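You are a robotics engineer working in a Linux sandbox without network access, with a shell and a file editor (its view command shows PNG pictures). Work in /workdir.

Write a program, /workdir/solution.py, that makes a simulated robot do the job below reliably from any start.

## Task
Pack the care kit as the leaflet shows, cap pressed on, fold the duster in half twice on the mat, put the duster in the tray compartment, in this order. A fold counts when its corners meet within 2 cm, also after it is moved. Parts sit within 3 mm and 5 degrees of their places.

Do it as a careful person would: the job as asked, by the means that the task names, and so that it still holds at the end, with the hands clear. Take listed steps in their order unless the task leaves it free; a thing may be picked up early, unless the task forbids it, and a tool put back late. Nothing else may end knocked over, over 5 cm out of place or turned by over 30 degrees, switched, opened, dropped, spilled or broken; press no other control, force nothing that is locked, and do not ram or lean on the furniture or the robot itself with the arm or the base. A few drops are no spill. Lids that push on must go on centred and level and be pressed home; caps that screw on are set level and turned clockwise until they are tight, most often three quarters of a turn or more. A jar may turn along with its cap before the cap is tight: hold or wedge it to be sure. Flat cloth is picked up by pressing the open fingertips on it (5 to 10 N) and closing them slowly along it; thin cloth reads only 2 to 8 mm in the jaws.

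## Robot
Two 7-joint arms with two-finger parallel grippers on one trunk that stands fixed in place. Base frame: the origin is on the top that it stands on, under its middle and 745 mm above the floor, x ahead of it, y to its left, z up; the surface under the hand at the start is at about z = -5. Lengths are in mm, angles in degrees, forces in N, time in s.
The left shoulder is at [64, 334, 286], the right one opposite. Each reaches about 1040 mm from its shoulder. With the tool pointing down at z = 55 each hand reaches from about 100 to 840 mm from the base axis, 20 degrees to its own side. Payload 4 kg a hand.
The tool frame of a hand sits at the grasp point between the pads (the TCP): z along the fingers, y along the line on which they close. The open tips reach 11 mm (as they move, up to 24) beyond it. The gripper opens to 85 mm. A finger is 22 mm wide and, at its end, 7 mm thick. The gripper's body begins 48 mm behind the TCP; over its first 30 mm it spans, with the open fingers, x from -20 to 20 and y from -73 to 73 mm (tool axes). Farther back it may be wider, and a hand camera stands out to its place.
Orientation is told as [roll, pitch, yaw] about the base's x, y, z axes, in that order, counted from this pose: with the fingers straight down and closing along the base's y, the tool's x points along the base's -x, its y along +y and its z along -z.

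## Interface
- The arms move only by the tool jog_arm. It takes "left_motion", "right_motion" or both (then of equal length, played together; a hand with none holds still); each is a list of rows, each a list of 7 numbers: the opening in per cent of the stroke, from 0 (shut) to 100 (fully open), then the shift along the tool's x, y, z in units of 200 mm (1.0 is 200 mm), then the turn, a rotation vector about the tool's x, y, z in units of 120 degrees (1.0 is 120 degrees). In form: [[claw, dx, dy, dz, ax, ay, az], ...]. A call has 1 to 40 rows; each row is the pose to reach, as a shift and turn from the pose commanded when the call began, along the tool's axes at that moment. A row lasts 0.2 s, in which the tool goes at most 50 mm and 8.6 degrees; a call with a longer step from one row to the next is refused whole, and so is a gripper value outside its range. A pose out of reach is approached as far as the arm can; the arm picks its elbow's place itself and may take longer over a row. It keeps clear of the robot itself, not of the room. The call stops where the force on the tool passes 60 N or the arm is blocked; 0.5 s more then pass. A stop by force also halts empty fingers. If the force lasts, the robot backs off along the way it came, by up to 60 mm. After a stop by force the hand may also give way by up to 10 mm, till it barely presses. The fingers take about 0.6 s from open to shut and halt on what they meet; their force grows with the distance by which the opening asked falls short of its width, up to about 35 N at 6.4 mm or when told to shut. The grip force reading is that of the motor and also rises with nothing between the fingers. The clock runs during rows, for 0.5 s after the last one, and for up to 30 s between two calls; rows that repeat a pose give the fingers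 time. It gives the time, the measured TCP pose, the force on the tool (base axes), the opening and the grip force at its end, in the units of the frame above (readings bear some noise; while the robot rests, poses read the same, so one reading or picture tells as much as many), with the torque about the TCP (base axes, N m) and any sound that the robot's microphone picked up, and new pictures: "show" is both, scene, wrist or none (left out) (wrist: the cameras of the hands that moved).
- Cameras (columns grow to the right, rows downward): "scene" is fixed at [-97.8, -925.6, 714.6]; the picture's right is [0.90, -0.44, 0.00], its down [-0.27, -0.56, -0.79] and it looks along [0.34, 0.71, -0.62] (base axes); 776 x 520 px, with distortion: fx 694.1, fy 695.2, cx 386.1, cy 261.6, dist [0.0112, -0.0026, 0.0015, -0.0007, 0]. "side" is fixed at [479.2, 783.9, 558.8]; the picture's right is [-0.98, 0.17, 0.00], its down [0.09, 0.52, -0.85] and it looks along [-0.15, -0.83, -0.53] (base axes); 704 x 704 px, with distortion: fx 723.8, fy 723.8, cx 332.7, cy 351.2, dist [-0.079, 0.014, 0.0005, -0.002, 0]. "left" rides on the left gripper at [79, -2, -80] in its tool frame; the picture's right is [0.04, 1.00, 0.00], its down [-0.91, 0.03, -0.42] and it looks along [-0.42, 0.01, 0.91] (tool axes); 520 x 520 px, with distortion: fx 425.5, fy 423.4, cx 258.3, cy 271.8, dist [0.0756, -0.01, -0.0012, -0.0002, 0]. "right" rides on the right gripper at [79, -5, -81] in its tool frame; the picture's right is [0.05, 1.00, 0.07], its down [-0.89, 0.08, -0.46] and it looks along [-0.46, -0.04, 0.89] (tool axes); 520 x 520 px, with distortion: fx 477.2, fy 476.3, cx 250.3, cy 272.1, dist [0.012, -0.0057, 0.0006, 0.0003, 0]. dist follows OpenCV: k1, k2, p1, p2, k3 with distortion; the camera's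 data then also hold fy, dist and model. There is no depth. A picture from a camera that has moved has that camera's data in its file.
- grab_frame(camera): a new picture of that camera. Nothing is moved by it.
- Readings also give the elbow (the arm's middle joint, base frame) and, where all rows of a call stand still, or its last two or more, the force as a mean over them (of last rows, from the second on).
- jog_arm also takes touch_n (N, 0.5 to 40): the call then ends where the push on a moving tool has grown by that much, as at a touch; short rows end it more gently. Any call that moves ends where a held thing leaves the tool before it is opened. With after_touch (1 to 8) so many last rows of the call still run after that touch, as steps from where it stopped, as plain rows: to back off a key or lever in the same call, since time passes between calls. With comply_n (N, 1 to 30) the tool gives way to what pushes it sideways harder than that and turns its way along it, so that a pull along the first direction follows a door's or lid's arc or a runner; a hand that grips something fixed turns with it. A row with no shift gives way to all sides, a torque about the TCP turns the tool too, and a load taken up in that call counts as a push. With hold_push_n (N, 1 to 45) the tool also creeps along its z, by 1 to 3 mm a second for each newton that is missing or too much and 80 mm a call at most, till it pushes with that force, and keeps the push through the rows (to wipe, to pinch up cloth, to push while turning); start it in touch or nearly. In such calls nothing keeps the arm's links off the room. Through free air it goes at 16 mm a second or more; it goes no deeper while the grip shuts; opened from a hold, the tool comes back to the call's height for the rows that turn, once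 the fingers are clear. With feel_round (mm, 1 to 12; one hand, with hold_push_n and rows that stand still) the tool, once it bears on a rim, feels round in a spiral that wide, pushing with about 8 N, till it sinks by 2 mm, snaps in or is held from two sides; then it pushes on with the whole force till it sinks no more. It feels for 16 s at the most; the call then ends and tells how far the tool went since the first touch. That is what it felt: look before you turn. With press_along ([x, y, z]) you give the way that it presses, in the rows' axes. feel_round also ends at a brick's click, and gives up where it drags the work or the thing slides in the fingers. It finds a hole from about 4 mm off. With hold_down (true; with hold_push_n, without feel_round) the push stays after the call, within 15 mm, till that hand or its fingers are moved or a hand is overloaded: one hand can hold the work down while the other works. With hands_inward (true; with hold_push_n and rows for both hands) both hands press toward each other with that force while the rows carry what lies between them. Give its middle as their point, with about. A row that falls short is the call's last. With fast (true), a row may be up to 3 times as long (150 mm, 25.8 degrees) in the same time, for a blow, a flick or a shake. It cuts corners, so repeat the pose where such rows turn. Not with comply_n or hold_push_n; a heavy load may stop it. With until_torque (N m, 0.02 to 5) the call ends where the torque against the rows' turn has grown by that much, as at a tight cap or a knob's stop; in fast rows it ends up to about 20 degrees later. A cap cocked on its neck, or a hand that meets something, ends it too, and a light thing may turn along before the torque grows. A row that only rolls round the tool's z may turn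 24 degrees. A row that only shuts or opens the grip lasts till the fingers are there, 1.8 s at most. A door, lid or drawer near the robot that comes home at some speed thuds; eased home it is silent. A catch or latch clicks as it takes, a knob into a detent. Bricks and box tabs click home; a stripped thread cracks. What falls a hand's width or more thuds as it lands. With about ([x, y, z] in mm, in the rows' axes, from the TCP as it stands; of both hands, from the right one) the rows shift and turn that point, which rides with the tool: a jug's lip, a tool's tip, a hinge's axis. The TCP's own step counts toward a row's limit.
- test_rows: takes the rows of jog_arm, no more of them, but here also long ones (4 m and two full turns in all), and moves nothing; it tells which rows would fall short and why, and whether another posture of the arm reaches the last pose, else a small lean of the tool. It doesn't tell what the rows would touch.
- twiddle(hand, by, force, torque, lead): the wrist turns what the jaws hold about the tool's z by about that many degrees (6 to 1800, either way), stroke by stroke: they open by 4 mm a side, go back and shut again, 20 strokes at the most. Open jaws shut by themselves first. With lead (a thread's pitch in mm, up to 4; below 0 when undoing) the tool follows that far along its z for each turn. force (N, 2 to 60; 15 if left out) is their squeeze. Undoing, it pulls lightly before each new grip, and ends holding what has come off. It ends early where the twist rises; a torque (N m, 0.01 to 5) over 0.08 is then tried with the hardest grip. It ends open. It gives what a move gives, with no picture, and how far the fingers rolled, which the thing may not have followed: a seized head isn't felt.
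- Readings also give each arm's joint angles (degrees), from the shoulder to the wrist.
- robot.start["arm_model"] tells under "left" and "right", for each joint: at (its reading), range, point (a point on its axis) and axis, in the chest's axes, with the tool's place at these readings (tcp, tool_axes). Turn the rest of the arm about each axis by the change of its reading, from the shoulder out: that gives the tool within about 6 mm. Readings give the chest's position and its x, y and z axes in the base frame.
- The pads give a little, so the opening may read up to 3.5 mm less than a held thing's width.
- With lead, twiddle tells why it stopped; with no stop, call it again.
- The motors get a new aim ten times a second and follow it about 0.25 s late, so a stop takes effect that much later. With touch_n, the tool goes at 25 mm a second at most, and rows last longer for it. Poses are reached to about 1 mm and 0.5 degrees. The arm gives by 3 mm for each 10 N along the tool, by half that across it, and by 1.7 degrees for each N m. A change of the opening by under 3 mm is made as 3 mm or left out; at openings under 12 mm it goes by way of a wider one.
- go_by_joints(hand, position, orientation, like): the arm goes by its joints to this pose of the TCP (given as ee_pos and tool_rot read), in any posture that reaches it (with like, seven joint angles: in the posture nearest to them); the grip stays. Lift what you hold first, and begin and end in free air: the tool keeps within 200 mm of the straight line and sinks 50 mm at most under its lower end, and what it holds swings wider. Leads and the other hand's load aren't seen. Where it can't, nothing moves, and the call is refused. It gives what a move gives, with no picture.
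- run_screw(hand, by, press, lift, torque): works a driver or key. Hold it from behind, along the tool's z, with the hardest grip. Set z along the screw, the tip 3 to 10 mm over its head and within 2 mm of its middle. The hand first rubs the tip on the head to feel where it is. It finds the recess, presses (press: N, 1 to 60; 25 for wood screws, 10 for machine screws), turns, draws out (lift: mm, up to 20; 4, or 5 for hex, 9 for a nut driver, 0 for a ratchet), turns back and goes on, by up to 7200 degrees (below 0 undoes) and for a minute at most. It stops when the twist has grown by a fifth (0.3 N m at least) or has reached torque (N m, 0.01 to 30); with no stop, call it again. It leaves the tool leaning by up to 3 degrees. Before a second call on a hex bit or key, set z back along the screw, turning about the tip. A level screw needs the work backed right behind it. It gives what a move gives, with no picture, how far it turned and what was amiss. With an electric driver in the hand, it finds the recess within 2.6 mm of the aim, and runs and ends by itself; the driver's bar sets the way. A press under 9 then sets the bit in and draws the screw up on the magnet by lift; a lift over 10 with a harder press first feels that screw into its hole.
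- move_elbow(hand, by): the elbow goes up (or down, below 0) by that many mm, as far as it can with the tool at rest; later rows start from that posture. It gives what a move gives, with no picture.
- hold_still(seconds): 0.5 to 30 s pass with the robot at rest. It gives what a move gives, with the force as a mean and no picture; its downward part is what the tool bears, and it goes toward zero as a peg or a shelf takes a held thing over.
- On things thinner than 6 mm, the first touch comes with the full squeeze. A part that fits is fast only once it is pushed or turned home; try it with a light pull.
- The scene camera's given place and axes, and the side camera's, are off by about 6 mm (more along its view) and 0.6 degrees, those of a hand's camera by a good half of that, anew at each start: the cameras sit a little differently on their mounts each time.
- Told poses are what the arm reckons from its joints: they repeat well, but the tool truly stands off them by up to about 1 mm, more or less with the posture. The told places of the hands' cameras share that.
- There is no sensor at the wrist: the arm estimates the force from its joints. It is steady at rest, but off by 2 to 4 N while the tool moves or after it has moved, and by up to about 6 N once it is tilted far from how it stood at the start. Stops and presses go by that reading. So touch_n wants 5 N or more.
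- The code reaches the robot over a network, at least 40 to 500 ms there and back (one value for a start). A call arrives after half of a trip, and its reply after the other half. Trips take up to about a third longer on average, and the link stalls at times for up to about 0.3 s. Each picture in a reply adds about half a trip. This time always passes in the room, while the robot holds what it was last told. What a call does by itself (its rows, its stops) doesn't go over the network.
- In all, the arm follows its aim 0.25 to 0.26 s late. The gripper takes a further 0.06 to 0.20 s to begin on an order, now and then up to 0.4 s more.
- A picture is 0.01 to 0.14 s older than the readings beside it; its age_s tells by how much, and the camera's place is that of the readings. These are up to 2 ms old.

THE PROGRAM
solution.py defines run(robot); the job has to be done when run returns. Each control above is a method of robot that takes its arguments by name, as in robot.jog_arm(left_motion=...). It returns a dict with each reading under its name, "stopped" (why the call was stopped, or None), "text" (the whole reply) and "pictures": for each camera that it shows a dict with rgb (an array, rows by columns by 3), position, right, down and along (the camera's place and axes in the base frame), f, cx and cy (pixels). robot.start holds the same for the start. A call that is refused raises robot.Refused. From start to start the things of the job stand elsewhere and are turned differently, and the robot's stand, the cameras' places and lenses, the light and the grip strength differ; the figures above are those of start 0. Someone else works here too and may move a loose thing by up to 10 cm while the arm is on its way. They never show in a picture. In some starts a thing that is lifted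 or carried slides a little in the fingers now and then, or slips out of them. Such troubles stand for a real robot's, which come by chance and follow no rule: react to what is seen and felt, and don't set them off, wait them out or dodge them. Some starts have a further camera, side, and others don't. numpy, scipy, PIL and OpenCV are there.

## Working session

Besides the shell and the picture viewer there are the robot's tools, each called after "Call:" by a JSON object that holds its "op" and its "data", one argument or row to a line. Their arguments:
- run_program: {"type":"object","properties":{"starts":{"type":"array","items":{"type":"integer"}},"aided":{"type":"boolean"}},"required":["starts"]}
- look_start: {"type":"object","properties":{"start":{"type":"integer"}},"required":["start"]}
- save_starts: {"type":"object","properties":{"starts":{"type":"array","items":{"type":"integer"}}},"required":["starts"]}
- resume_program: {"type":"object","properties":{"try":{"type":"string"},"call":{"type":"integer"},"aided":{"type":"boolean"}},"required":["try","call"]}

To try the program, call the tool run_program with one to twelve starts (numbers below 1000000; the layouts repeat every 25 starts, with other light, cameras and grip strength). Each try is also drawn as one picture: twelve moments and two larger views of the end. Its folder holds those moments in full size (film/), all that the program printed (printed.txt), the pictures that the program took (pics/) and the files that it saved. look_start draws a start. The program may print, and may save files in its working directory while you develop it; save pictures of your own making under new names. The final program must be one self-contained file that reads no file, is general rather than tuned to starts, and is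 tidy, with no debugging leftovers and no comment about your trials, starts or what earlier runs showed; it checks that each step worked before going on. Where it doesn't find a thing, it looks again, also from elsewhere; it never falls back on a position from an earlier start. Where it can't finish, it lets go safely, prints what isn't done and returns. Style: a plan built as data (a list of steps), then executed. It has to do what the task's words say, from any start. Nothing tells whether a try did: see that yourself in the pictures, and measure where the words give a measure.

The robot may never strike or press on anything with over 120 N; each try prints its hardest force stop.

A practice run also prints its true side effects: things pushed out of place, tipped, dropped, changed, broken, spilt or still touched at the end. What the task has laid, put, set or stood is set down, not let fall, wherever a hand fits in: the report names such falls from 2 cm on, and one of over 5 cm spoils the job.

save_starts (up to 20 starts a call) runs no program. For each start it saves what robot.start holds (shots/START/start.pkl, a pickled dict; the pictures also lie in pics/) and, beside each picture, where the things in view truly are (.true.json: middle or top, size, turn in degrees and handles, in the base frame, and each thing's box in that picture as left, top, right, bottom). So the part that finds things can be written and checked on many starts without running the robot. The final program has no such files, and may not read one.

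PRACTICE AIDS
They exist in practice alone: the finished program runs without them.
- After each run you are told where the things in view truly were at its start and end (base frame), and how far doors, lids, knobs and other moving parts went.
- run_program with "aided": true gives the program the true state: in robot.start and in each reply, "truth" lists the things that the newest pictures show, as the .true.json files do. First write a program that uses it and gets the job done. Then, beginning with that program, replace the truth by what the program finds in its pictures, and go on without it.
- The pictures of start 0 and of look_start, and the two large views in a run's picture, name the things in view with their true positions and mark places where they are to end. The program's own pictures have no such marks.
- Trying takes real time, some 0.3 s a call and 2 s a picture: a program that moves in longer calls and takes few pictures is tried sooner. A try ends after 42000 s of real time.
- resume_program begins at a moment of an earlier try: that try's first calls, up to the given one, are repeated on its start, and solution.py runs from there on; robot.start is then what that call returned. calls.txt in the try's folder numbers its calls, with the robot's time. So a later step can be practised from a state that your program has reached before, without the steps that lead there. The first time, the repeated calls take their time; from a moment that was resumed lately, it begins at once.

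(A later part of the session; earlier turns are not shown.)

View /workdir/v/m.png

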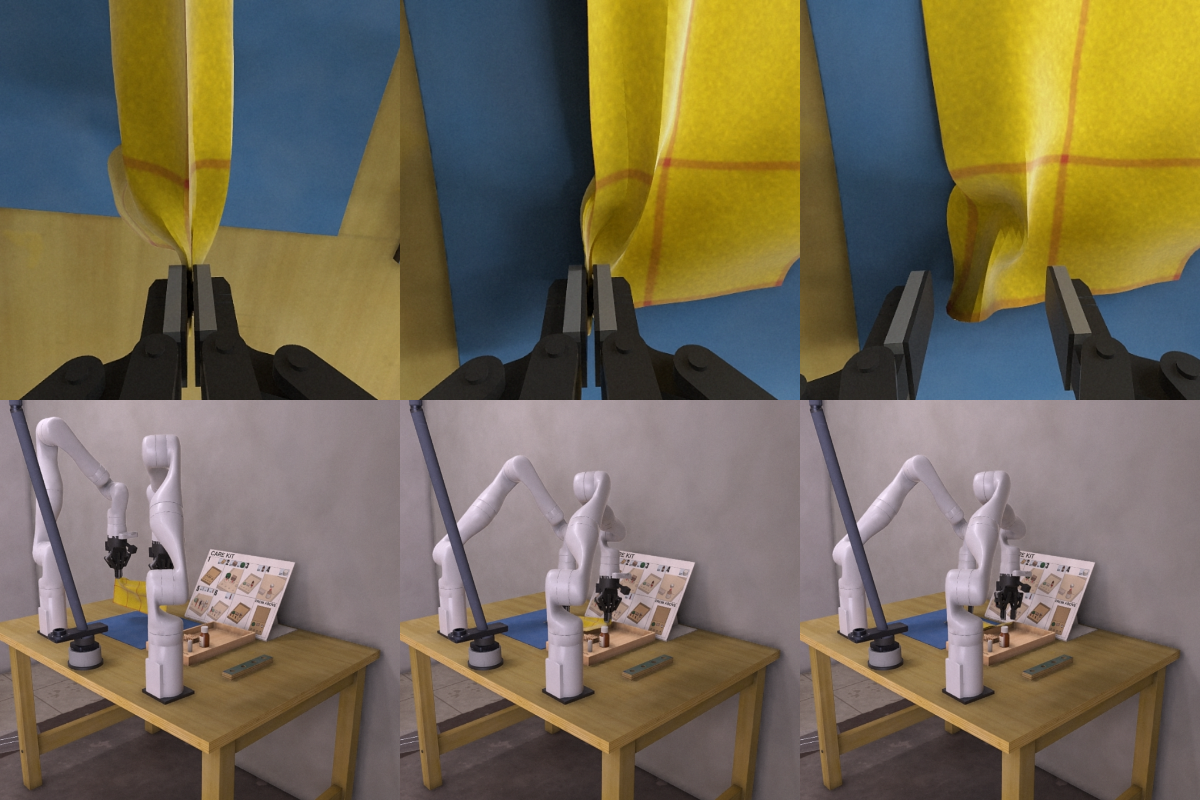

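```bash
cd /workdir && wc -l src/*.py && cat src/g_cloth.py
```

```text
  146 src/a_base.py
  274 src/b_arm.py
  308 src/c_see.py
  139 src/d_things.py
  288 src/e_bench.py
  417 src/f_pack.py
  138 src/g_cloth.py
  193 src/h_fold.py
   63 src/z_plan.py
 1966 total
# ---------------------------------------------------------------------------------------------
# The duster: holding it
# ---------------------------------------------------------------------------------------------
# The hands hold the cloth along a line. The frame of such a line has its origin at the
# fingertips, y along the line and x along the way in which the fingers close.

PINCH_GAP, PLEAT_GAPS, SLIDE_GAP = 55, (28, 22, 14), 42
FLAP = 23    # how much of the cloth stands between the pads


def leaning(frame, x, z, lean=0.0):
    """A line at this place in a frame, with the hands leaning toward its x."""
    return frame @ Pose(x * X + z * Z, spin(lean * Y))


@dataclass(frozen=True)
class Hold:
    """Where along a line a hand holds it, and how the hand is turned."""
    arm: Arm
    place: float
    yaw: float

    def tool(self, line, gap=0.0):
        return line @ Pose(self.place * Y + tip_reach(gap) * Z, hand_axes(self.yaw))

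    def ease(self, lines, blocks):
        """The degrees left to the joints' limits along these lines; not above zero if they can't be followed."""
        tools = [self.tool(line) for line in lines]
        turns = [self.arm.joints_for(tool)[4::2].sum() for tool in tools]
        if abs(np.diff(turns)).max() > 150 or self.arm.clearance(tools, blocks, PLEAT_GAPS[0]) < 3:
            return 0
        return min(map(self.arm.slack, tools))


@dataclass(frozen=True)
class Scoop:
    """A way to take an edge by its faces: the hand's lean, and the lower fingertip's x and z with the opening."""
    lean: float
    stops: tuple

    def line(self, frame, x, z, gap):
        return leaning(frame, x, z, self.lean) @ upright(-gap / 2 * X)

    def lines(self, frame):
        return [self.line(frame, *stop) for stop in self.stops]

    def take(self, hold, frame):
        lead([hold], self.lines(frame)[:1], self.stops[0][2], step=20)
        for before, after in zip(self.stops, self.stops[1:]):
            rows = np.linspace(before, after, int(norm(np.subtract(after, before)) / 7.5) + 2)[1:]
            lead([hold], [self.line(frame, *row) for row in rows], rows[:, 2], dwell=1 if after[2] else 3)


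RIM_SCOOP = Scoop(50, ((62, 20, 50), (62, -16, 50), (21, -16, 50), (21, -16, 27.5), (3, 5, 0)))
CREASE_SCOOP = Scoop(45, ((30, 35, 42), (23, 7, 42), (5, 7, 42), (5, 8, 32), (5, 8, 0)))


def plan_holds(bench, options):
    """The first holds that can follow their lines, and those lines. An option gives each arm's place, and lines."""
    blocks = bench.parts() + bench.room()
    for places, lines in options:
        teams = [[Hold(arm, place, yaw) for arm, place in places.items()] for yaw in (90, -90)]
        eases = [min(hold.ease(lines, blocks) for hold in holds) for holds in teams]
        if max(eases) > 0:
            return teams[np.argmax(eases)], lines
    raise Trouble("the duster is out of reach")


def lead(holds, lines, gaps=0.0, **options):
    """Move the hands with their line through these poses and openings."""
    stops = list(zip(lines, np.broadcast_to(gaps, len(lines))))
    paths = {hold.arm: [(hold.tool(line, gap), gap) for line, gap in stops] for hold in holds}
    holds[0].arm.body.move(paths, **options)


def reach(bench, holds, line, gap):
    """Bring the open hands above a line."""
    for hold in holds:
        hold.arm.set_gap(gap)
        hold.arm.travel(hold.tool(line + 80 * Z, gap), bench.blocks(hold.arm))
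    lead(holds, [line + 55 * Z], gap, step=30, dwell=1)


def press_on(holds, line):
    """Press the open fingertips on the cloth; once more, if a finger folds in under the push."""
    for _ in range(4):
        lead(holds, [line + 20 * Z], PINCH_GAP, rows=3)
        lead(holds, [line + 4 * Z], PINCH_GAP, step=8, dwell=1)
        holds[0].arm.body.move({hold.arm: [hold.arm.aim] for hold in holds}, dwell=7, hold_push_n=8)
        if all(hold.arm.gap > PINCH_GAP - 2 for hold in holds):
            return
    raise Trouble("the fingertips do not stand square on the duster")


def pinch(holds, line):
    """Close the fingertips slowly along the cloth, which draws up a pleat.

    They shut on the pleat just above the mat. A hand that gets nothing presses again, and for longer.
    """
    body = holds[0].arm.body
    for gap in PLEAT_GAPS:
        press_on(holds, line)
        for rows in (round((PINCH_GAP - gap) / 4), 2, 2):
            if body.move({hold.arm: [(hold.arm.aim, gap)] for hold in holds}, rows=rows, dwell=1, hold_push_n=8):
                break
        lead(holds, [line + 5 * Z], gap, rows=3, dwell=1)
        lead(holds, [line + 3 * Z], rows=7, dwell=2)
        holds = [hold for hold in holds if not hold.arm.holds_something]
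        if not holds:
            return
    raise Trouble("the fingers did not pick up the duster")


def slide(hold, line, distance):
    """Press the open fingertips lightly on the cloth and draw its top layer so far along the line's x."""
    arm = hold.arm
    lead([hold], [line + 13 * Z], SLIDE_GAP, step=15)
    lead([hold], [line + 3 * Z], SLIDE_GAP, step=4, dwell=1)
    arm.move(arm.aim, dwell=3, hold_push_n=7)
    arm.move(arm.aim + distance * line.axes[:, 0], step=4, dwell=1, hold_push_n=7)
    arm.move(arm.aim + 15 * Z, arm.aim + 50 * Z, rows=2)


def carry(holds, lines, step=12, dwell=0):
    """Lead the held cloth through these lines."""
    if not all(hold.arm.holds_something for hold in holds):
        raise Trouble("the fingers do not hold the duster")
    lead(holds, lines, step=step, dwell=dwell)
    holds[0].arm.check()


def lay_off(holds, line, gap, aside, rise):
    """Open the hands while they give way toward the flap between the pads, and take them up."""
    way = unit(level(line.axes[:, 0]))
    lead(holds, [line + aside * way + rise * Z], gap, rows=4)
    lead(holds, [line + 2 * aside * way + 45 * Z], gap, step=10)
```

```bash
cd /workdir && cat src/h_fold.py src/z_plan.py
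```

```text
# ---------------------------------------------------------------------------------------------
# The duster: folding and stowing
# ---------------------------------------------------------------------------------------------
# Lifted by a pleat along its middle, the duster hangs folded once and is laid down so. Its end is
# then rested on the tray's rim, where a finger gets under both layers, and turned over to the other
# end. The paths give x and z of the held line, counted from where the corners come to lie.

DOWN_TO_MAT = ((-56, 172), (-46, 154), (-22, 128), (12, 105))
DOWN_TO_RIM = ((-90, 173), (-82, 168))
FIRST_LAY = ((57, 75), (88, 44), (106, 22), (117, 12))
RIM_Y, RIM_HOLD_Y = 96, 83
TURN_OVER = ((0.06, 58), (0.25, 92), (0.5, 103), (0.75, 75), (0.9, 40), (1, 12))
LAST_LAY = ((-69, 90), (51, 85), (93, 50), (111, 22), (121, 10))
LOWER_HALF_FLAT = 113    # the lower half lies flat this far from its corners; then the second crease begins
CREASE_UP = 19           # the upper half has to lie this far beyond the lower one to tip that crease up
PINCH_PLACES, PLEAT_STRETCH = (113, 89, 66), 3


def find_cloth(bench, face, distance):
    """Look from two sides for the cloth's upper face, round where it should be. Gives the views."""
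    park(bench, bench.left)
    bench.right.set_gap(STROKE)
    for farther in (0, 170):
        middle = bench.cloth.out(face.spots.mean(0))
        views = [view for turn in (-35, 35)
                 for view in bench.look_at(bench.right, middle, distance + farther, turn, 10)]
        rests = [upright(bench.cloth.at[2] * Z, bench.cloth.yaw + turn) for turn in range(-40, 41, 2)]
        guesses = [bench.cloth] + seek(face, rests, views, middle, 350, 2)[:12] if views else []
        guesses = [guess for guess in guesses if norm(guess.at - bench.cloth.at) < 160
                   and cover(guess.out(face.spots), views, bench.cloth_tone) > 0.65]
        scored = best_fit(face, guesses[:6], views, (8, 8, 0, 0, 0, 4), reaches=(4, 3, 3))
        if scored and scored[0][1] > 0.3:
            bench.cloth = max(scored, key=lambda each: each[1] + cover(each[0].out(face.spots), views)
                              - cover(each[0].out(face.fringe), views, bench.cloth_tone or np.inf))[0]
            return views
    raise Trouble(f"the {face.name} was not found")


def check_corners(bench, face, views):
    """See that no layer of the folded duster sticks out."""
    if cover(bench.cloth.out(face.fringe), views, bench.cloth_tone) > 0.15:
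        raise Trouble("the corners of the duster do not meet")


def check_unmoved(bench, face):
    """See from near by that the cloth still lies where it was found."""
    views, pivot = [bench.right.look()], bench.cloth.into(bench.right.pose.at)
    pose = fit(face, bench.cloth, views, (3, 3, 2, 0, 0, 1), reaches=(8, 5, 3), pivot=pivot)
    if support(face, pose, views) < 0.1:
        raise Trouble("the duster has been moved")


def on_mat(bench, x, y, yaw=0.0):
    """A frame on the mat, given in that of the cloth."""
    return upright(level(bench.cloth.out([x, y, 0])) + bench.mat.at[2] * Z, bench.cloth.yaw + yaw)


def first_lay(hem, descent, rise):
    """The lines that lay the doubled cloth down with its hem trailing, and with its right end raised so high."""
    return [leaning(hem, x, z) for x, z in descent] + [
        leaning(hem @ Pose(share * rise / 2 * Z, spin(-share * rise / 4 * X)), x, z, 10 * share)
        for (x, z), share in zip(FIRST_LAY, (0.4, 0.7, 0.9, 1))]


def hem_by_rim(bench):
    """The middle of the doubled cloth's hem when it lies on the mat, with its end on the compartment's rim."""
    hem = bench.tray @ upright([COMPARTMENT_MIDDLE[0] - FOLDED / 2, RIM_HOLD_Y + PINCH_PLACES[0] + PLEAT_STRETCH,
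                                MAT_HEIGHT - TRAY_HEIGHT])
    beyond_mat = bench.mat.into(hem.out([FOLDED + 8, DUSTER_HALF, 0]))[0] - MAT_HALF[0]
    return hem @ upright(-np.clip(beyond_mat, 0, 18) * X)


def fold_first(bench, _attempt):
    """Fold the duster in half on the mat, and leave its right end on the rim of the compartment."""
    bench.cloth = bench.mat + Z
    views = find_cloth(bench, DUSTER, 470)
    bench.cloth_tone = np.median(yellowness(bench.cloth.out(DUSTER.spots), views))
    middle = on_mat(bench, 0, 0)
    flat = first_lay(bench.mat @ upright(-30 * Y), DOWN_TO_MAT, 0)
    propped = first_lay(hem_by_rim(bench), DOWN_TO_RIM, TRAY_HEIGHT - MAT_HEIGHT)
    way = [middle, middle + DOWN_TO_MAT[0][1] * Z, *flat, *propped]
    holds, _ = plan_holds(bench, [({bench.right: -PINCH_PLACES[0], bench.left: place}, way) for place in PINCH_PLACES])
    reach(bench, holds, middle, PINCH_GAP)
    check_unmoved(bench, DUSTER)
    pinch(holds, middle)
    holds = [replace(hold, place=hold.place + np.copysign(PLEAT_STRETCH, hold.place)) for hold in holds]
    for lift, lay in ((way[1:2], flat), ([flat[3] + 15 * Z, flat[2] + 45 * Z], propped)):
        carry(holds, lift)
        carry(holds, lay[:1], step=25, dwell=3)
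        carry(holds, lay[1:], dwell=5)
    lay_off(holds, propped[-1], 45, 3, 10)
    lead(holds, [propped[-1] + 110 * Z], 45, step=25)
    bench.cloth = hem_by_rim(bench) @ upright([-3, DUSTER_HALF, 2])


def check_strip(bench, _attempt):
    check_corners(bench, STRIP, find_cloth(bench, STRIP, 330))


def turn_over(end, rim, lean):
    """The lines that take the cloth's end from the rim over to its other end, and away from there."""
    span, swing = end.into(rim.at)[0], lean - RIM_SCOOP.lean
    arc = [leaning(end, span + (FLAP - span) * share, z, RIM_SCOOP.lean + swing * min(1, 1.25 * share))
           for share, z in TURN_OVER]
    return RIM_SCOOP.lines(rim)[:1] + arc + [leaning(end, FLAP - 22, 12, lean), leaning(end, FLAP - 30, 60, lean)]


def overlap_seen(bench):
    """How far the held upper half lies beyond the lower half, told by the line across it."""
    guesses = [bench.cloth @ upright([FOLDED / 2, y - 70, 3]) for y in range(-21, 16, 3)]
    pose, share = best_fit(CROSS_LINE, guesses, [bench.right.look()], (0, 3, 0, 0, 0, 3))[0]
    return bench.cloth.into(pose.at)[1] + 70 if share > 0.3 else -3


def fold_second(bench, attempt):
    """Take the end that rests on the rim and lay it on the other end."""
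    if attempt:
        find_cloth(bench, STRIP, 330)
    end = on_mat(bench, FOLDED / 2 - 3, -3, -90)
    rim = bench.tray @ upright([bench.tray.into(end.out([240, 2, 0]))[0], RIM_Y, 0], -90)
    (hold,), lines = plan_holds(bench, [({bench.right: 0}, turn_over(end, rim, lean)) for lean in range(-25, 20, 5)])
    reach(bench, [hold], lines[0], RIM_SCOOP.stops[0][2])
    check_unmoved(bench, STRIP)
    RIM_SCOOP.take(hold, rim)
    carry([hold], lines[1:-3])
    carry([hold], lines[-3:-2], step=8, dwell=1)
    last = lines[-3] + (1 - overlap_seen(bench)) * bench.cloth.axes[:, 1]
    carry([hold], [last], step=4, dwell=1)
    lay_off([hold], last, 13, -8, 3)
    bench.cloth, bench.overlap = bench.cloth + 3 * Z, 0


def find_square(bench):
    """Find the twice folded duster. A small shift of what shows is one of its upper half on the lower half."""
    before, middle = bench.cloth, SQUARE.spots.mean(0)
    views = find_cloth(bench, SQUARE, 330)
    shift = before.into(bench.cloth.out(middle)) - middle
    if norm(shift) < 26:
        bench.overlap += shift[1]
    return views


def set_overlap(bench, overlap):
    """Slide the upper half on the lower one, till it lies so far beyond it."""
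    top = on_mat(bench, FOLDED / 2, -47 - bench.overlap, -90)
    (hold,), _ = plan_holds(bench, [({bench.right: 0}, [top, top + 50 * Z])])
    reach(bench, [hold], top, SLIDE_GAP)
    check_unmoved(bench, SQUARE)
    slide(hold, top, bench.overlap - overlap)
    bench.cloth, bench.overlap = bench.cloth @ upright((overlap - bench.overlap) * Y), overlap


def square_up(bench, _attempt):
    """Bring the upper half's corners over those of the lower half if they are off, and see that they meet."""
    views = find_square(bench)
    if abs(bench.overlap) > 11:
        set_overlap(bench, 2)
        views = find_square(bench)
    check_corners(bench, SQUARE, views)


def stow(bench, attempt):
    """Tip the second crease up, take the duster by it and draw it over the rim into the compartment.

    The grip draws the upper half back to where it was.
    """
    if attempt:
        find_square(bench)
    set_overlap(bench, CREASE_UP + 2 * attempt)
    crease = on_mat(bench, FOLDED / 2, 2 * attempt - LOWER_HALF_FLAT - bench.overlap, -90)
    end = bench.tray @ upright([COMPARTMENT_MIDDLE[0], FOLDED / 2, -COMPARTMENT_DEPTH], -90)
    way = [leaning(crease, -20, 70)] + [leaning(end, x, z, max(0, x / 8)) for x, z in LAST_LAY]
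    room = bench.tray.into(crease.at)[1] - TRAY_HALF[1]
    scoop = replace(CREASE_SCOOP, lean=np.interp(room, (40, 95), (15, CREASE_SCOOP.lean)))
    (hold,), lines = plan_holds(bench, [({bench.right: 0}, scoop.lines(crease) + way)])
    reach(bench, [hold], lines[0], SLIDE_GAP)
    check_unmoved(bench, SQUARE)
    scoop.take(hold, crease)
    carry([hold], way)
    lay_off([hold], way[-1], 24, (24 - hold.arm.gap) / 3, 3)
    bench.cloth = end @ upright([0, -FOLDED / 2, 5], 90)


def check_stowed(bench, _attempt):
    """See that the duster lies within the compartment and is still folded."""
    views = find_cloth(bench, SQUARE, 330)
    check_corners(bench, SQUARE, views)
    rim = bench.tray.out(rectangle_outline(*COMPARTMENT_MIDDLE, *np.add(COMPARTMENT_HALF, 5), 8)[0])
    aside = bench.tray.into(bench.cloth.out(SQUARE.spots.mean(0)))[:2] - COMPARTMENT_MIDDLE
    if abs(aside).max() > FOLDED / 4 or cover(rim, views, bench.cloth_tone) > 0.04:
        raise Trouble("the duster is not within the compartment")


# ---------------------------------------------------------------------------------------------
# The plan
# ---------------------------------------------------------------------------------------------

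@dataclass(frozen=True)
class Step:
    """A step of the job. Its action checks its own outcome and raises Trouble if that is not right."""
    name: str
    action: object
    arguments: tuple = ()
    attempts: int = 3


def let_go(bench):
    """Set down whatever the hands still hold, and take them up from the work."""
    arms = bench.left, bench.right
    laden = [arm for arm in arms if arm.holds_something]
    if laden:
        bench.body.move({arm: [Pose(level(arm.aim.at) + (bench.floor_at(arm.aim.at) + 35) * Z, arm.aim.axes)]
                         for arm in laden}, step=5, touch_n=7)
    for arm in laden:
        arm.load = np.empty((0, 3))
        arm.set_gap(arm.gap + 12, 3)
    bench.body.move({arm: [arm.raised(arm.aim, bench.table + 140, 0, False)] for arm in arms}, step=15)


def stand_clear(bench, _attempt):
    for arm in (bench.left, bench.right):
        park(bench, arm)


PLAN = [
    Step("find the tray, the mat and the leaflet", find_furniture),
    Step("find the parts of the kit", find_parts),
    *(Step(f"pack the {part.name}", pack, (part,), 6) for part in LOOSE + RACKED),
    Step("fold the duster in half", fold_first),
    Step("check the first fold", check_strip),
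    Step("fold the duster in half again", fold_second),
    Step("square up and check the second fold", square_up),
    Step("put the duster in the compartment", stow, (), 4),
    Step("check the duster in the compartment", check_stowed),
    Step("take the hands clear", stand_clear),
]


def carry_out(bench, step):
    for attempt in range(step.attempts):
        try:
            step.action(bench, attempt, *step.arguments)
            return True
        except Trouble as trouble:
            print(f"{step.name}: {trouble}")
            with suppress(Trouble):
                let_go(bench)
    return False


def run(robot):
    bench = Bench(robot)
    for index, step in enumerate(PLAN):
        if not carry_out(bench, step):
            print("Not done:", "; ".join(step.name for step in PLAN[index:]))
            return
```

```bash
cd /workdir && cat src/c_see.py src/d_things.py
```

```text
# ---------------------------------------------------------------------------------------------
# Seeing
# ---------------------------------------------------------------------------------------------

def sample(image, pixels):
    """The image's values at pixels of any array shape; zero outside it."""
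    flat = pixels.reshape(-1, 2).astype(np.float32)
    padded = np.resize(flat, (-(-max(len(flat), 1) // 512), 512, 2))
    values = cv2.remap(image, padded, None, cv2.INTER_LINEAR)
    return values.reshape(-1, *image.shape[2:])[:len(flat)].reshape(pixels.shape[:-1] + image.shape[2:])


def blur(image, sigma):
    return cv2.GaussianBlur(image, (0, 0), sigma)


def sharpness(slope, brightness):
    """From 0 to 1, how surely a change of colour from pixel to pixel is an edge."""
    return slope ** 2 / (slope ** 2 + (1 + 0.015 * brightness) ** 2)


class View:
    """A hand camera's picture. It shares the arm's correction of where that camera sits."""

    def __init__(self, arm, picture):
        self.arm, self.tool = arm, arm.pose
        self.rgb = picture["rgb"].astype(np.float32)
        self.soft = blur(self.rgb, 0.7)
        axes = np.transpose([picture["right"], picture["down"], picture["along"]])
        self.told = Pose(np.array(picture["position"]), Rotation.from_matrix(axes).as_matrix())
        self.focal = np.array([picture["f"], picture.get("fy", picture["f"])])
        self.middle = np.array([picture["cx"], picture["cy"]])
        self.lens = picture.get("dist", np.zeros(5))
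        self.free = np.zeros(self.rgb.shape[:2], np.float32)
        self.free[3:-3, 3:-3] = 1
        for low, high in finger_boxes(arm.gap):
            corners = self.tool.out(box_skin(np.subtract(low, 1.2), np.add(high, 1.2), 100))
            cv2.fillConvexPoly(self.free, cv2.convexHull(self.project(corners).astype(np.int32)), 0)

    @property
    def camera(self):
        return self.told @ self.arm.camera_error

    @cached_property
    def grain(self):
        """The picture smoothed, with how speckled it is as a fourth colour."""
        grey = self.rgb.mean(-1)
        speckle = cv2.medianBlur(abs(blur(grey, 0.6) - cv2.medianBlur(grey, 5)), 5)
        return blur(np.dstack([self.rgb, 25 * np.minimum(speckle, 0.03 * grey)]), 1.5)

    def project(self, points):
        local = self.camera.into(points)
        x, y = (local[..., axis] / np.maximum(local[..., 2], 1) for axis in (0, 1))
        k1, k2, p1, p2, k3 = self.lens
        r2 = np.minimum(x * x + y * y, 1.5)
        gain = 1 + r2 * (k1 + r2 * (k2 + r2 * k3)) + 2 * np.clip(p1 * y + p2 * x, -0.1, 0.1)
        return np.stack([x * gain + p2 * r2, y * gain + p1 * r2], -1) * self.focal + self.middle

    def sees(self, points, blocks=()):
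        """Which points are in the picture and hidden neither by the fingers nor by the blocks."""
        seen = sample(self.free, self.project(points)) > 0.99
        if len(blocks) and seen.any():
            rays = points + np.arange(2, 150, 5)[:, None, None] * unit(self.camera.at - points)
            for block in blocks:
                if block.distance(rays[::3, ::6]).min() < 25:
                    seen &= block.distance(rays).min(0) > 0.5
        return seen

    def edges(self, points, tangents, reach, rough=False):
        """Seek the edge across each outline point: the direction sought, the offset and its weight.

        The edge of a rough thing is sought in a wide band, and also where its speckles begin.
        """
        pixels = self.project(points)
        along = unit(self.project(points + 0.5 * tangents) - pixels)
        across = along[:, ::-1] * [1, -1]
        offsets = np.arange(-reach - 1, reach + 1.1, 0.5)
        band = np.linspace(-1, 1, 15 if rough else 3)
        half_band = 5 * self.focal[0] / norm(points - self.camera.at)[:, None] if rough else 1.5
        patch = sample(self.rgb if rough else self.soft,
                       pixels + offsets[:, None, None] * across + band[:, None, None, None] * half_band * along)
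        colours = patch.mean(0)
        brightness = colours.mean(-1)[2:-2]
        if rough:
            colours = np.dstack([colours, 4 * np.minimum(patch.mean(-1).std(0), 0.12 * brightness.mean())])
        slope = norm(colours[4:] + colours[3:-1] - colours[1:-3] - colours[:-4]) / 3
        offsets = offsets[2:-2, None]
        crest = (slope[1:-1] >= slope[2:]) & (slope[1:-1] >= slope[:-2])
        slant = 0 if rough else norm(patch[-1] - patch[0])[2:-2] / 3
        sure = sharpness(np.maximum(slope - 2 * slant, 0), brightness)
        merit = crest * (sure * slope ** 0.3 * np.exp(-(offsets / reach) ** 2))[1:-1]
        best, each = merit.argmax(0) + 1, np.arange(len(points))
        before, peak, after = (slope[best + step, each] for step in (-1, 0, 1))
        between = np.clip(0.25 * (after - before) / np.maximum(2 * peak - before - after, 1e-6), -0.3, 0.3)
        return across, offsets[best, 0] + between, sure[best, each] * crest[best - 1, each]

    def match(self, shape, pose, reach, blocks=()):
        """The points of a shape's outline that show, in its own frame, and the edges near them."""
        points, tangents = shape.outline(pose.into(self.camera.at))
        seen = self.sees(pose.out(points), blocks)
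        if not seen.any():
            return points[:0], np.empty((0, 2)), np.empty(0), np.empty(0)
        return points[seen], *self.edges(pose.out(points[seen]), tangents[seen] @ pose.axes.T, reach, shape.rough)


def hits(shape, pose, views, blocks=()):
    """From 0 to 1, how well each point of a shape's outline at this pose lies on an edge in the views.

    Where the edges found all run one way and the outline does not, they count for less.
    """
    found = [[]]
    for _, across, offsets, weights in (view.match(shape, pose, 4, blocks) for view in views):
        on_edge = weights * np.exp(-(offsets / 1.8) ** 4)
        found.append(on_edge * min(1, variety(across, on_edge) / variety(across, np.ones_like(on_edge))))
    return np.concatenate(found)


def variety(directions, weights):
    """Near 0 if the directions are all alike, 1 if they point evenly all round."""
    scatter = directions.T * weights @ directions + 0.1 * np.eye(2)
    return 2 * np.sqrt(np.linalg.det(scatter)) / np.trace(scatter)


def support(shape, pose, views, blocks=()):
    """The share of a shape's outline that lies on edges."""
    found = hits(shape, pose, views, blocks)
    return found.sum() / max(len(found), 30)


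def tone_miss(tone, points, views, share=1.0):
    """How far what the views show at the points, or at their darkest share, is from a tone; 1 is a clear miss.

    A tone is the share of red less that of blue, the log of the brightness against the picture's, and the speckle.
    """
    tones = []
    for view in views:
        if view.sees(points).mean() > 0.7:
            *colour, speckle = np.quantile(sample(view.grain, view.project(points)), share / 2, 0) + 3
            tones.append(((colour[0] - colour[2]) / sum(colour),
                          np.log(np.mean(colour) / np.median(view.soft[::8, ::8])), speckle / np.mean(colour)))
    return norm((np.median(tones, 0) - tone) / (0.2, 1.0, 0.5)) if tones else 1.5


def fit(shape, pose, views, give, blocks=(), reaches=(10, 6, 4, 3), pivot=None, camera_give=(0,) * 6):
    """Move a shape until its outline lies on the edges in the views.

    The gives tell how far it, and the camera on the hand, may shift along and turn about their axes.
    It turns about its middle, or else about the pivot.
    """
    pivot = upright(shape.height / 2 * Z if pivot is None else pivot)
    scale = np.r_[give, camera_give].astype(float)
    if not views:
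        return pose
    loose, arm = scale > 0, views[0].arm
    camera_error, amounts = arm.camera_error, np.zeros(loose.sum())

    def placed(amounts):
        change = np.zeros(12)
        change[loose] = amounts * scale[loose]
        arm.camera_error = camera_error @ Pose(change[6:9], spin(change[9:]))
        return pose @ pivot @ Pose(change[:3], spin(change[3:6])) @ pivot.inverse()

    def misses(amounts, targets):
        now = placed(amounts)
        return np.concatenate([[]] + [(view.project(now.out(points)) * across).sum(1) - marks
                                      for view, points, across, marks in targets])

    for reach in reaches:
        now, targets, sureness = placed(amounts), [], []
        for view in views:
            points, across, offsets, weights = view.match(shape, now, reach, blocks)
            targets.append((view, points, across, (view.project(now.out(points)) * across).sum(1) + offsets))
            sureness = np.r_[sureness, weights]
        first = misses(amounts, targets)
        slopes = np.array([(misses(amounts + step, targets) - first) / 0.01 for step in 0.01 * np.eye(len(amounts))])
        change = 0 * amounts
        for tolerance in reach * np.array([1, 0.5, 0.3, 0.2, 0.2, 0.2]):
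            weighted = slopes * sureness ** 2 / (1 + ((first + change @ slopes) / tolerance) ** 2)
            change = -np.linalg.solve(weighted @ slopes.T + np.eye(len(amounts)), weighted @ first + amounts)
        amounts = amounts + change
    return placed(amounts)


def best_fit(shape, guesses, views, give, blocks=(), reaches=(6, 4, 3)):
    """Fit each guess; gives the poses with their support, best first."""
    poses = [fit(shape, guess, views, give, blocks, reaches) for guess in guesses]
    return sorted(((pose, support(shape, pose, views, blocks)) for pose in poses), key=lambda each: -each[1])


def edge_map(views, grid, rough):
    """The edges that the views show on a level grid: sureness and twice their direction, as complex numbers."""
    total, count = 0, 0.3
    for view in views:
        pixels = view.project(grid)
        seen = cv2.erode(sample(view.free, pixels), np.ones((3, 3)))
        image = sample(view.grain if rough else view.soft, pixels)
        slopes = cv2.Sobel(image, -1, 0, 1, scale=0.125) - 1j * cv2.Sobel(image, -1, 1, 0, scale=0.125)
        edges = (slopes ** 2).sum(-1) + 1e-6
        total = total + seen * edges / abs(edges) * sharpness(abs(edges) ** 0.5 / 2, image[..., :3].mean(-1))
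        count = count + seen
    return total / count


def seek(shape, rests, views, middle, span, pixel=1.5):
    """Likely poses of a shape around a place, best first. Each rest is a height and turn it may have."""
    ticks = np.arange(-span, span, pixel)
    grid = level(middle) + ticks[:, None, None] * Y + ticks[None, :, None] * X
    maps, best, which = {}, np.zeros(grid.shape[:2], np.float32), np.zeros(grid.shape[:2], int)
    for index, rest in enumerate(rests):
        points, tangents = shape.outline(rest.into(300 * Z))
        points, tangents = rest.out(points), tangents @ rest.axes.T
        turns = (tangents[:, 0] + 1j * tangents[:, 1]) ** 2
        weights = 1 / (1 + np.real(turns * np.conj(turns.mean())))    # the rarer directions count for more
        lowest = np.quantile(points[:, 2], 0.4, method="lower")
        heights = np.round(lowest + np.maximum(points[:, 2] - lowest, 0) // 11.5 * 11.5)
        cells = np.round(points[:, 1::-1] / pixel).astype(int)
        size, score = abs(cells).max() + 3, 0
        for height in np.unique(heights):
            if height not in maps:
                maps[height] = edge_map(views, grid + height * Z, shape.rough)
            kernel = np.zeros((2 * size + 1, 2 * size + 1), complex)
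            np.add.at(kernel, tuple(cells.T + size), (heights == height) * turns * weights / weights.sum())
            score += sum(cv2.filter2D(part(maps[height]), -1, blur(part(kernel), 0.7)) for part in (np.real, np.imag))
        which[score > best] = index
        best = np.maximum(best, score)
    peaks = np.argwhere((best == cv2.dilate(best, np.ones((9, 9)))) & (best > 0.1))
    return [rests[which[cell]] + grid[cell] for cell in sorted(map(tuple, peaks), key=lambda cell: -best[cell])]


def line_outline(start, end, spacing, margin=0.0):
    """Points along a line, short of its ends by the margin, and their tangents."""
    start, end = np.asarray(start, float), np.asarray(end, float)
    length = norm(end - start) - 2 * margin
    count = max(round(length / spacing), 1)
    tangents = np.tile(unit(end - start), (count, 1))
    return start + tangents * (margin + length * (np.arange(count)[:, None] + 0.5) / count), tangents


def joined(outlines):
    return tuple(np.vstack(column) for column in zip(*outlines))


def rectangle_outline(x, y, half_x, half_y, spacing):
    corners = np.array([[1, 1, 0], [-1, 1, 0], [-1, -1, 0], [1, -1, 0]]) * [half_x, half_y, 0] + [x, y, 0]
    return joined(line_outline(corners[index - 1], corners[index], spacing) for index in range(4))


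def circle_outline(x, y, z, radius, count):
    spokes = ring(1.0, 0.0, count)
    return radius * spokes + [x, y, z], np.cross(Z, spokes)


class Flat:
    """A shape that is known by lines in one plane."""
    rough, height = False, 0

    def __init__(self, *outlines):
        self.points, self.tangents = joined(outlines)

    def outline(self, _eye):
        return self.points, self.tangents


class Round:
    """A turned shape, known by its radius at each height and by the rings that show on it."""
    rough = False

    def __init__(self, profile, rings):
        self.profile = profile
        self.radii, self.heights = np.transpose(profile)
        self.half, self.height = (self.radii.max(),) * 2, self.heights.max()
        self.skin = np.vstack([ring(np.interp(z, self.heights, self.radii), z, 18)
                               for z in np.unique(np.r_[self.heights, np.arange(0, self.height, 10)])])
        self.rings = joined(circle_outline(0, 0, z, radius, round(10 + 1.5 * radius)) for radius, z in rings)

    def outline(self, eye):
        outlines = [self.rings]
        for (r0, z0), (r1, z1) in zip(self.profile, self.profile[1:]):
            grazing = (r0 + (r1 - r0) * (eye[2] - z0) / (z1 - z0)) / max(norm(eye[:2]), 1e-6)
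            if z1 - z0 > 4 and abs(grazing) < 1:
                for side in (-1, 1):
                    spoke = spin((bearing(eye) + side * np.degrees(np.arccos(grazing))) * Z) @ X
                    outlines.append(line_outline(r0 * spoke + z0 * Z, r1 * spoke + z1 * Z, 2.5))
        points, tangents = joined(outlines)
        rays = points + np.geomspace(1, 90, 14)[:, None, None] * unit(eye - points)
        inside = norm(rays[..., :2]) < np.interp(rays[..., 2], self.heights, self.radii, 0, 0) - 0.1
        shown = ~inside.any(0)
        return points[shown], tangents[shown]


class Speckled:
    """A box with a speckled skin."""
    rough = True

    def __init__(self, half, height):
        self.half, self.height = half, height
        self.skin = box_skin((-half[0], -half[1], 0), (*half, height), 10)

    def outline(self, eye):
        half, middle = np.r_[self.half, self.height / 2], self.height / 2 * Z
        outlines = []
        for signs in map(np.array, product((-1, 0, 1), repeat=3)):
            if np.count_nonzero(signs) == 2 and (signs * (eye - middle) > half).any():
                centre, along = middle + signs * half, (signs == 0) * half
                outlines.append(line_outline(centre - along, centre + along, 3, margin=3))
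        return joined(outlines)


# ---------------------------------------------------------------------------------------------
# The things of the job
# ---------------------------------------------------------------------------------------------

@dataclass(frozen=True, eq=False)
class Part:
    """A part of the kit, with its seat in the tray. Its frame is in the middle of its foot."""
    name: str
    shape: object
    seat: Pose
    depth: float      # how far it goes into its seat
    overlap: float    # how far down from its top the fingers reach
    tone: tuple
    faint: float = 0  # the share of its outline that hardly shows
    bare: float = 1   # the share of it that its label leaves to be seen

    @property
    def middle(self):
        return self.shape.height / 2 * Z

    @property
    def skin(self):
        return self.shape.skin

    def block(self, pose):
        x, y = self.shape.half
        return Block(pose, (-x, -y, 0), (x, y, self.shape.height), 0 if self.shape.rough else x)

    def turned(self, pose, rotation_vector):
        """The pose turned about the part's middle, in the part's own axes."""
        return pose @ Pose(self.middle, spin(rotation_vector)) @ upright(-self.middle)

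    def propped(self, pose, angle):
        """The pose, either way round, tipped by an angle about one end or the other, but not into the ground."""
        poses = [start @ Pose(end, spin(turn)) @ upright(-end) for start in (pose, self.turned(pose, 180 * Y))
                 for end in (0 * Z, 2 * self.middle) for turn in ring(angle, 0, 6)]
        return [each for each in poses if each.out(self.middle)[2] > pose.out(self.middle)[2] - 3]

    def rest(self, spot, axes):
        """Its pose with these axes, resting on a level surface with its middle above the spot."""
        pose = Pose(-level(axes @ self.middle), axes)
        return pose + spot + -pose.out(self.skin)[:, 2].min() * Z

    def rests(self, floor, fallen, coarse=False):
        """The poses in which it may stand, or also lie or lean, on a level surface at the origin."""
        if self.shape.rough:
            turns = product([0 * X, 90 * X, 90 * Y] if fallen else [0 * X], range(0, 180, 20 if coarse else 12))
        else:
            squat = self.shape.height < 2 * self.shape.half[0]
            turns = [(0 * X, 0)] + [(90 * Y, yaw) for yaw in range(0, 360, 20 if coarse else 6) if fallen]
            turns += [(180 * X, 0)] if fallen and squat else []
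            turns += product([62 * Y, 118 * Y], range(0, 360, 10)) if fallen and not (squat or coarse) else []
        return [self.rest(floor * Z, spin(yaw * Z) @ spin(tip)) for tip, yaw in turns]

    def tone_miss(self, pose, views):
        core = np.vstack([self.middle + share * (self.skin - self.middle) for share in (0.3, 0.7)])
        return min(tone_miss(self.tone, pose.out(core), views, share) for share in {1, self.bare})


STICK = Round([(6, 0), (7, 1), (7, 58), (6, 60)], [(7, 1), (6.1, 60)])
TIN = Part("wax tin", Round([(24, 0), (25, 1.2), (25, 27), (24, 28)], [(25, 1.2), (24.3, 27.8), (20.2, 28)]),
           upright([-66, 60, -14]), 14, 16, (0.0, 0.2, 0.15))
CORK = Part("cork block", Speckled((22.5, 15), 34), upright([-56, -3, -18], 90), 18, 18, (0.12, 0.15, 0.75))
BOTTLE = Part("oil bottle",
              Round([(15, 0), (15.4, 1.2), (15.4, 59), (16, 60), (9, 72), (7.8, 72.1), (7.8, 83), (7, 84)],
                    [(15.6, 1.4), (16, 60), (9, 72), (7.4, 83.7)]),
              upright([-60, -66, -24]), 24, 52, (0.37, -0.55, 0.3), 0.08, 0.3)
CAP = Part("bottle cap", Round([(11.5, 0), (11.5, 16), (10.5, 17)], [(8.3, 0), (11.5, 0), (10.9, 16.7)]),
           BOTTLE.seat + 72 * Z, 12, 13, (0.0, 0.5, 0.1))
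WHITE = Part("white wax stick", STICK, upright([-130, -69, -24]), 24, 28, (0.03, 0.3, 0.15))
WALNUT = Part("walnut wax stick", STICK, upright([-130, -23, -24]), 24, 28, (0.18, -0.9, 0.3))
BEECH = Part("beech wax stick", STICK, upright([-130, 23, -24]), 24, 28, (0.25, -0.05, 0.2))
BRUSH = Part("wax brush", Round([(7, 0), (7.8, 1), (7.8, 54), (8.2, 70), (9.5, 84), (7, 90)],
                                [(7.8, 1), (8.1, 54.5), (8.4, 70.2), (7.1, 90)]),
             upright([-130, 69, -24]), 24, 55, (0.25, -0.3, 0.2), 0.08)
LOOSE, RACKED = (TIN, CORK, BOTTLE, CAP), (WHITE, WALNUT, BEECH, BRUSH)
EITHER_END_UP, MAY_JAM = (CORK, WHITE, WALNUT, BEECH), (TIN, CORK)

TRAY_HALF, TRAY_HEIGHT = (168, 100), 30
COMPARTMENT_MIDDLE, COMPARTMENT_HALF, COMPARTMENT_DEPTH = (70, 0), (90, 92), 24
TRAY = Flat(rectangle_outline(0, 0, *TRAY_HALF, 12), rectangle_outline(*COMPARTMENT_MIDDLE, *COMPARTMENT_HALF, 12),
            rectangle_outline(*CORK.seat.at[:2], 15.5, 23, 6),
            *(circle_outline(*part.seat.at[:2], 0, radius, round(8 + radius / 1.5)) for part, radius in
              ((TIN, 25.4), (BOTTLE, 16.5), (WHITE, 7.5), (WALNUT, 7.5), (BEECH, 7.5), (BRUSH, 8.5))))
RACK_HALF, RACK_HEIGHT, RACK_HOLES, RACK_DEPTH = (100, 19), 18, (-75, -25, 25, 75), 14
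RACK_TONE = (0.0, -0.3, 0.25)
RACK = Flat(rectangle_outline(0, 0, *RACK_HALF, 5))
MAT_HALF, MAT_HEIGHT = (175, 190), 3
MAT = Flat(rectangle_outline(0, 0, *MAT_HALF, 12))
LEAFLET_HALF, LEAFLET_RISE, LEAFLET_DEPTH = 210, np.array([138, 0, 262]), 200
LEAFLET = Flat(line_outline(-LEAFLET_HALF * Y, LEAFLET_HALF * Y, 7),
               *(line_outline(side * Y, side * Y + LEAFLET_RISE / 5, 3) for side in (-LEAFLET_HALF, LEAFLET_HALF)))
DUSTER_HALF, DUSTER_SHORT_HALF, FOLDED = 139, 135, 138


def stripe(start, end, spacing=12):
    """Both edges of one of the duster's red lines."""
    aside = 2.15 * np.cross(Z, unit(np.subtract(end, start)))
    return joined(line_outline(start + side * aside, end + side * aside, spacing, margin=5) for side in (-1, 1))


class Face(Flat):
    """The upper face of the duster: its hems and lines, spots between the lines, and a fringe of spots beside it."""

    def __init__(self, name, xs, ys, outlines, fringe):
        super().__init__(*outlines)
        self.name = name
        self.spots = np.vstack([ring(20, 0, 4) + middle for middle in product(xs, ys, [0])])
        self.fringe = np.vstack([line_outline((*a, 0), (*b, 0), 15)[0] for a, b in zip(fringe, fringe[1:])])


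def yellowness(points, views):
    """The log of green over blue at each point that shows."""
    colours = np.vstack([sample(view.soft, view.project(points))[view.sees(points)] for view in views]) + 15
    return np.log(colours[:, 1] / colours[:, 2])


def cover(points, views, tone=None):
    """The share of the points that are as yellow as the tone or, without one, as the best of them."""
    yellow = yellowness(points, views)
    return np.mean(yellow > (tone or np.quantile(yellow, 0.75)) - 0.3) if len(yellow) else 0


DUSTER = Face("open duster", (-105, -35, 35, 105), (-105, -35, 35, 105),
              [rectangle_outline(0, 0, DUSTER_HALF, DUSTER_SHORT_HALF, 9),
               *(stripe((x, -DUSTER_SHORT_HALF, 0), (x, DUSTER_SHORT_HALF, 0)) for x in (-70, 0, 70))],
              [(-161, -161), (-161, 161), (161, 161)])
# Once the duster is folded, its frame is at its near left corner.
STRIP = Face("duster folded once", (35, 100), (-35, -105, -160),
             [line_outline(0 * X, 110 * X, 6), line_outline(0 * Y, -190 * Y, 8), stripe((70, 0, 0), (70, -190, 0)),
              *(stripe((0, y, 0), (110, y, 0)) for y in (-70, -140))],
             [(-22, -170), (-22, 22), (158, 22), (158, -170)])
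CROSS_LINE = Flat(stripe(-55 * X, 55 * X, 3))
SQUARE = Face("duster folded twice", (35, 100), (-35, -100),
              [line_outline(0 * X, 100 * X, 6), line_outline(0 * Y, -100 * Y, 6),
               stripe((70, 0, 0), (70, -110, 0)), stripe((0, -70, 0), (110, -70, 0))],
              [(-22, -156), (-22, 22), (156, 22), (156, -156), (-22, -156)])
```

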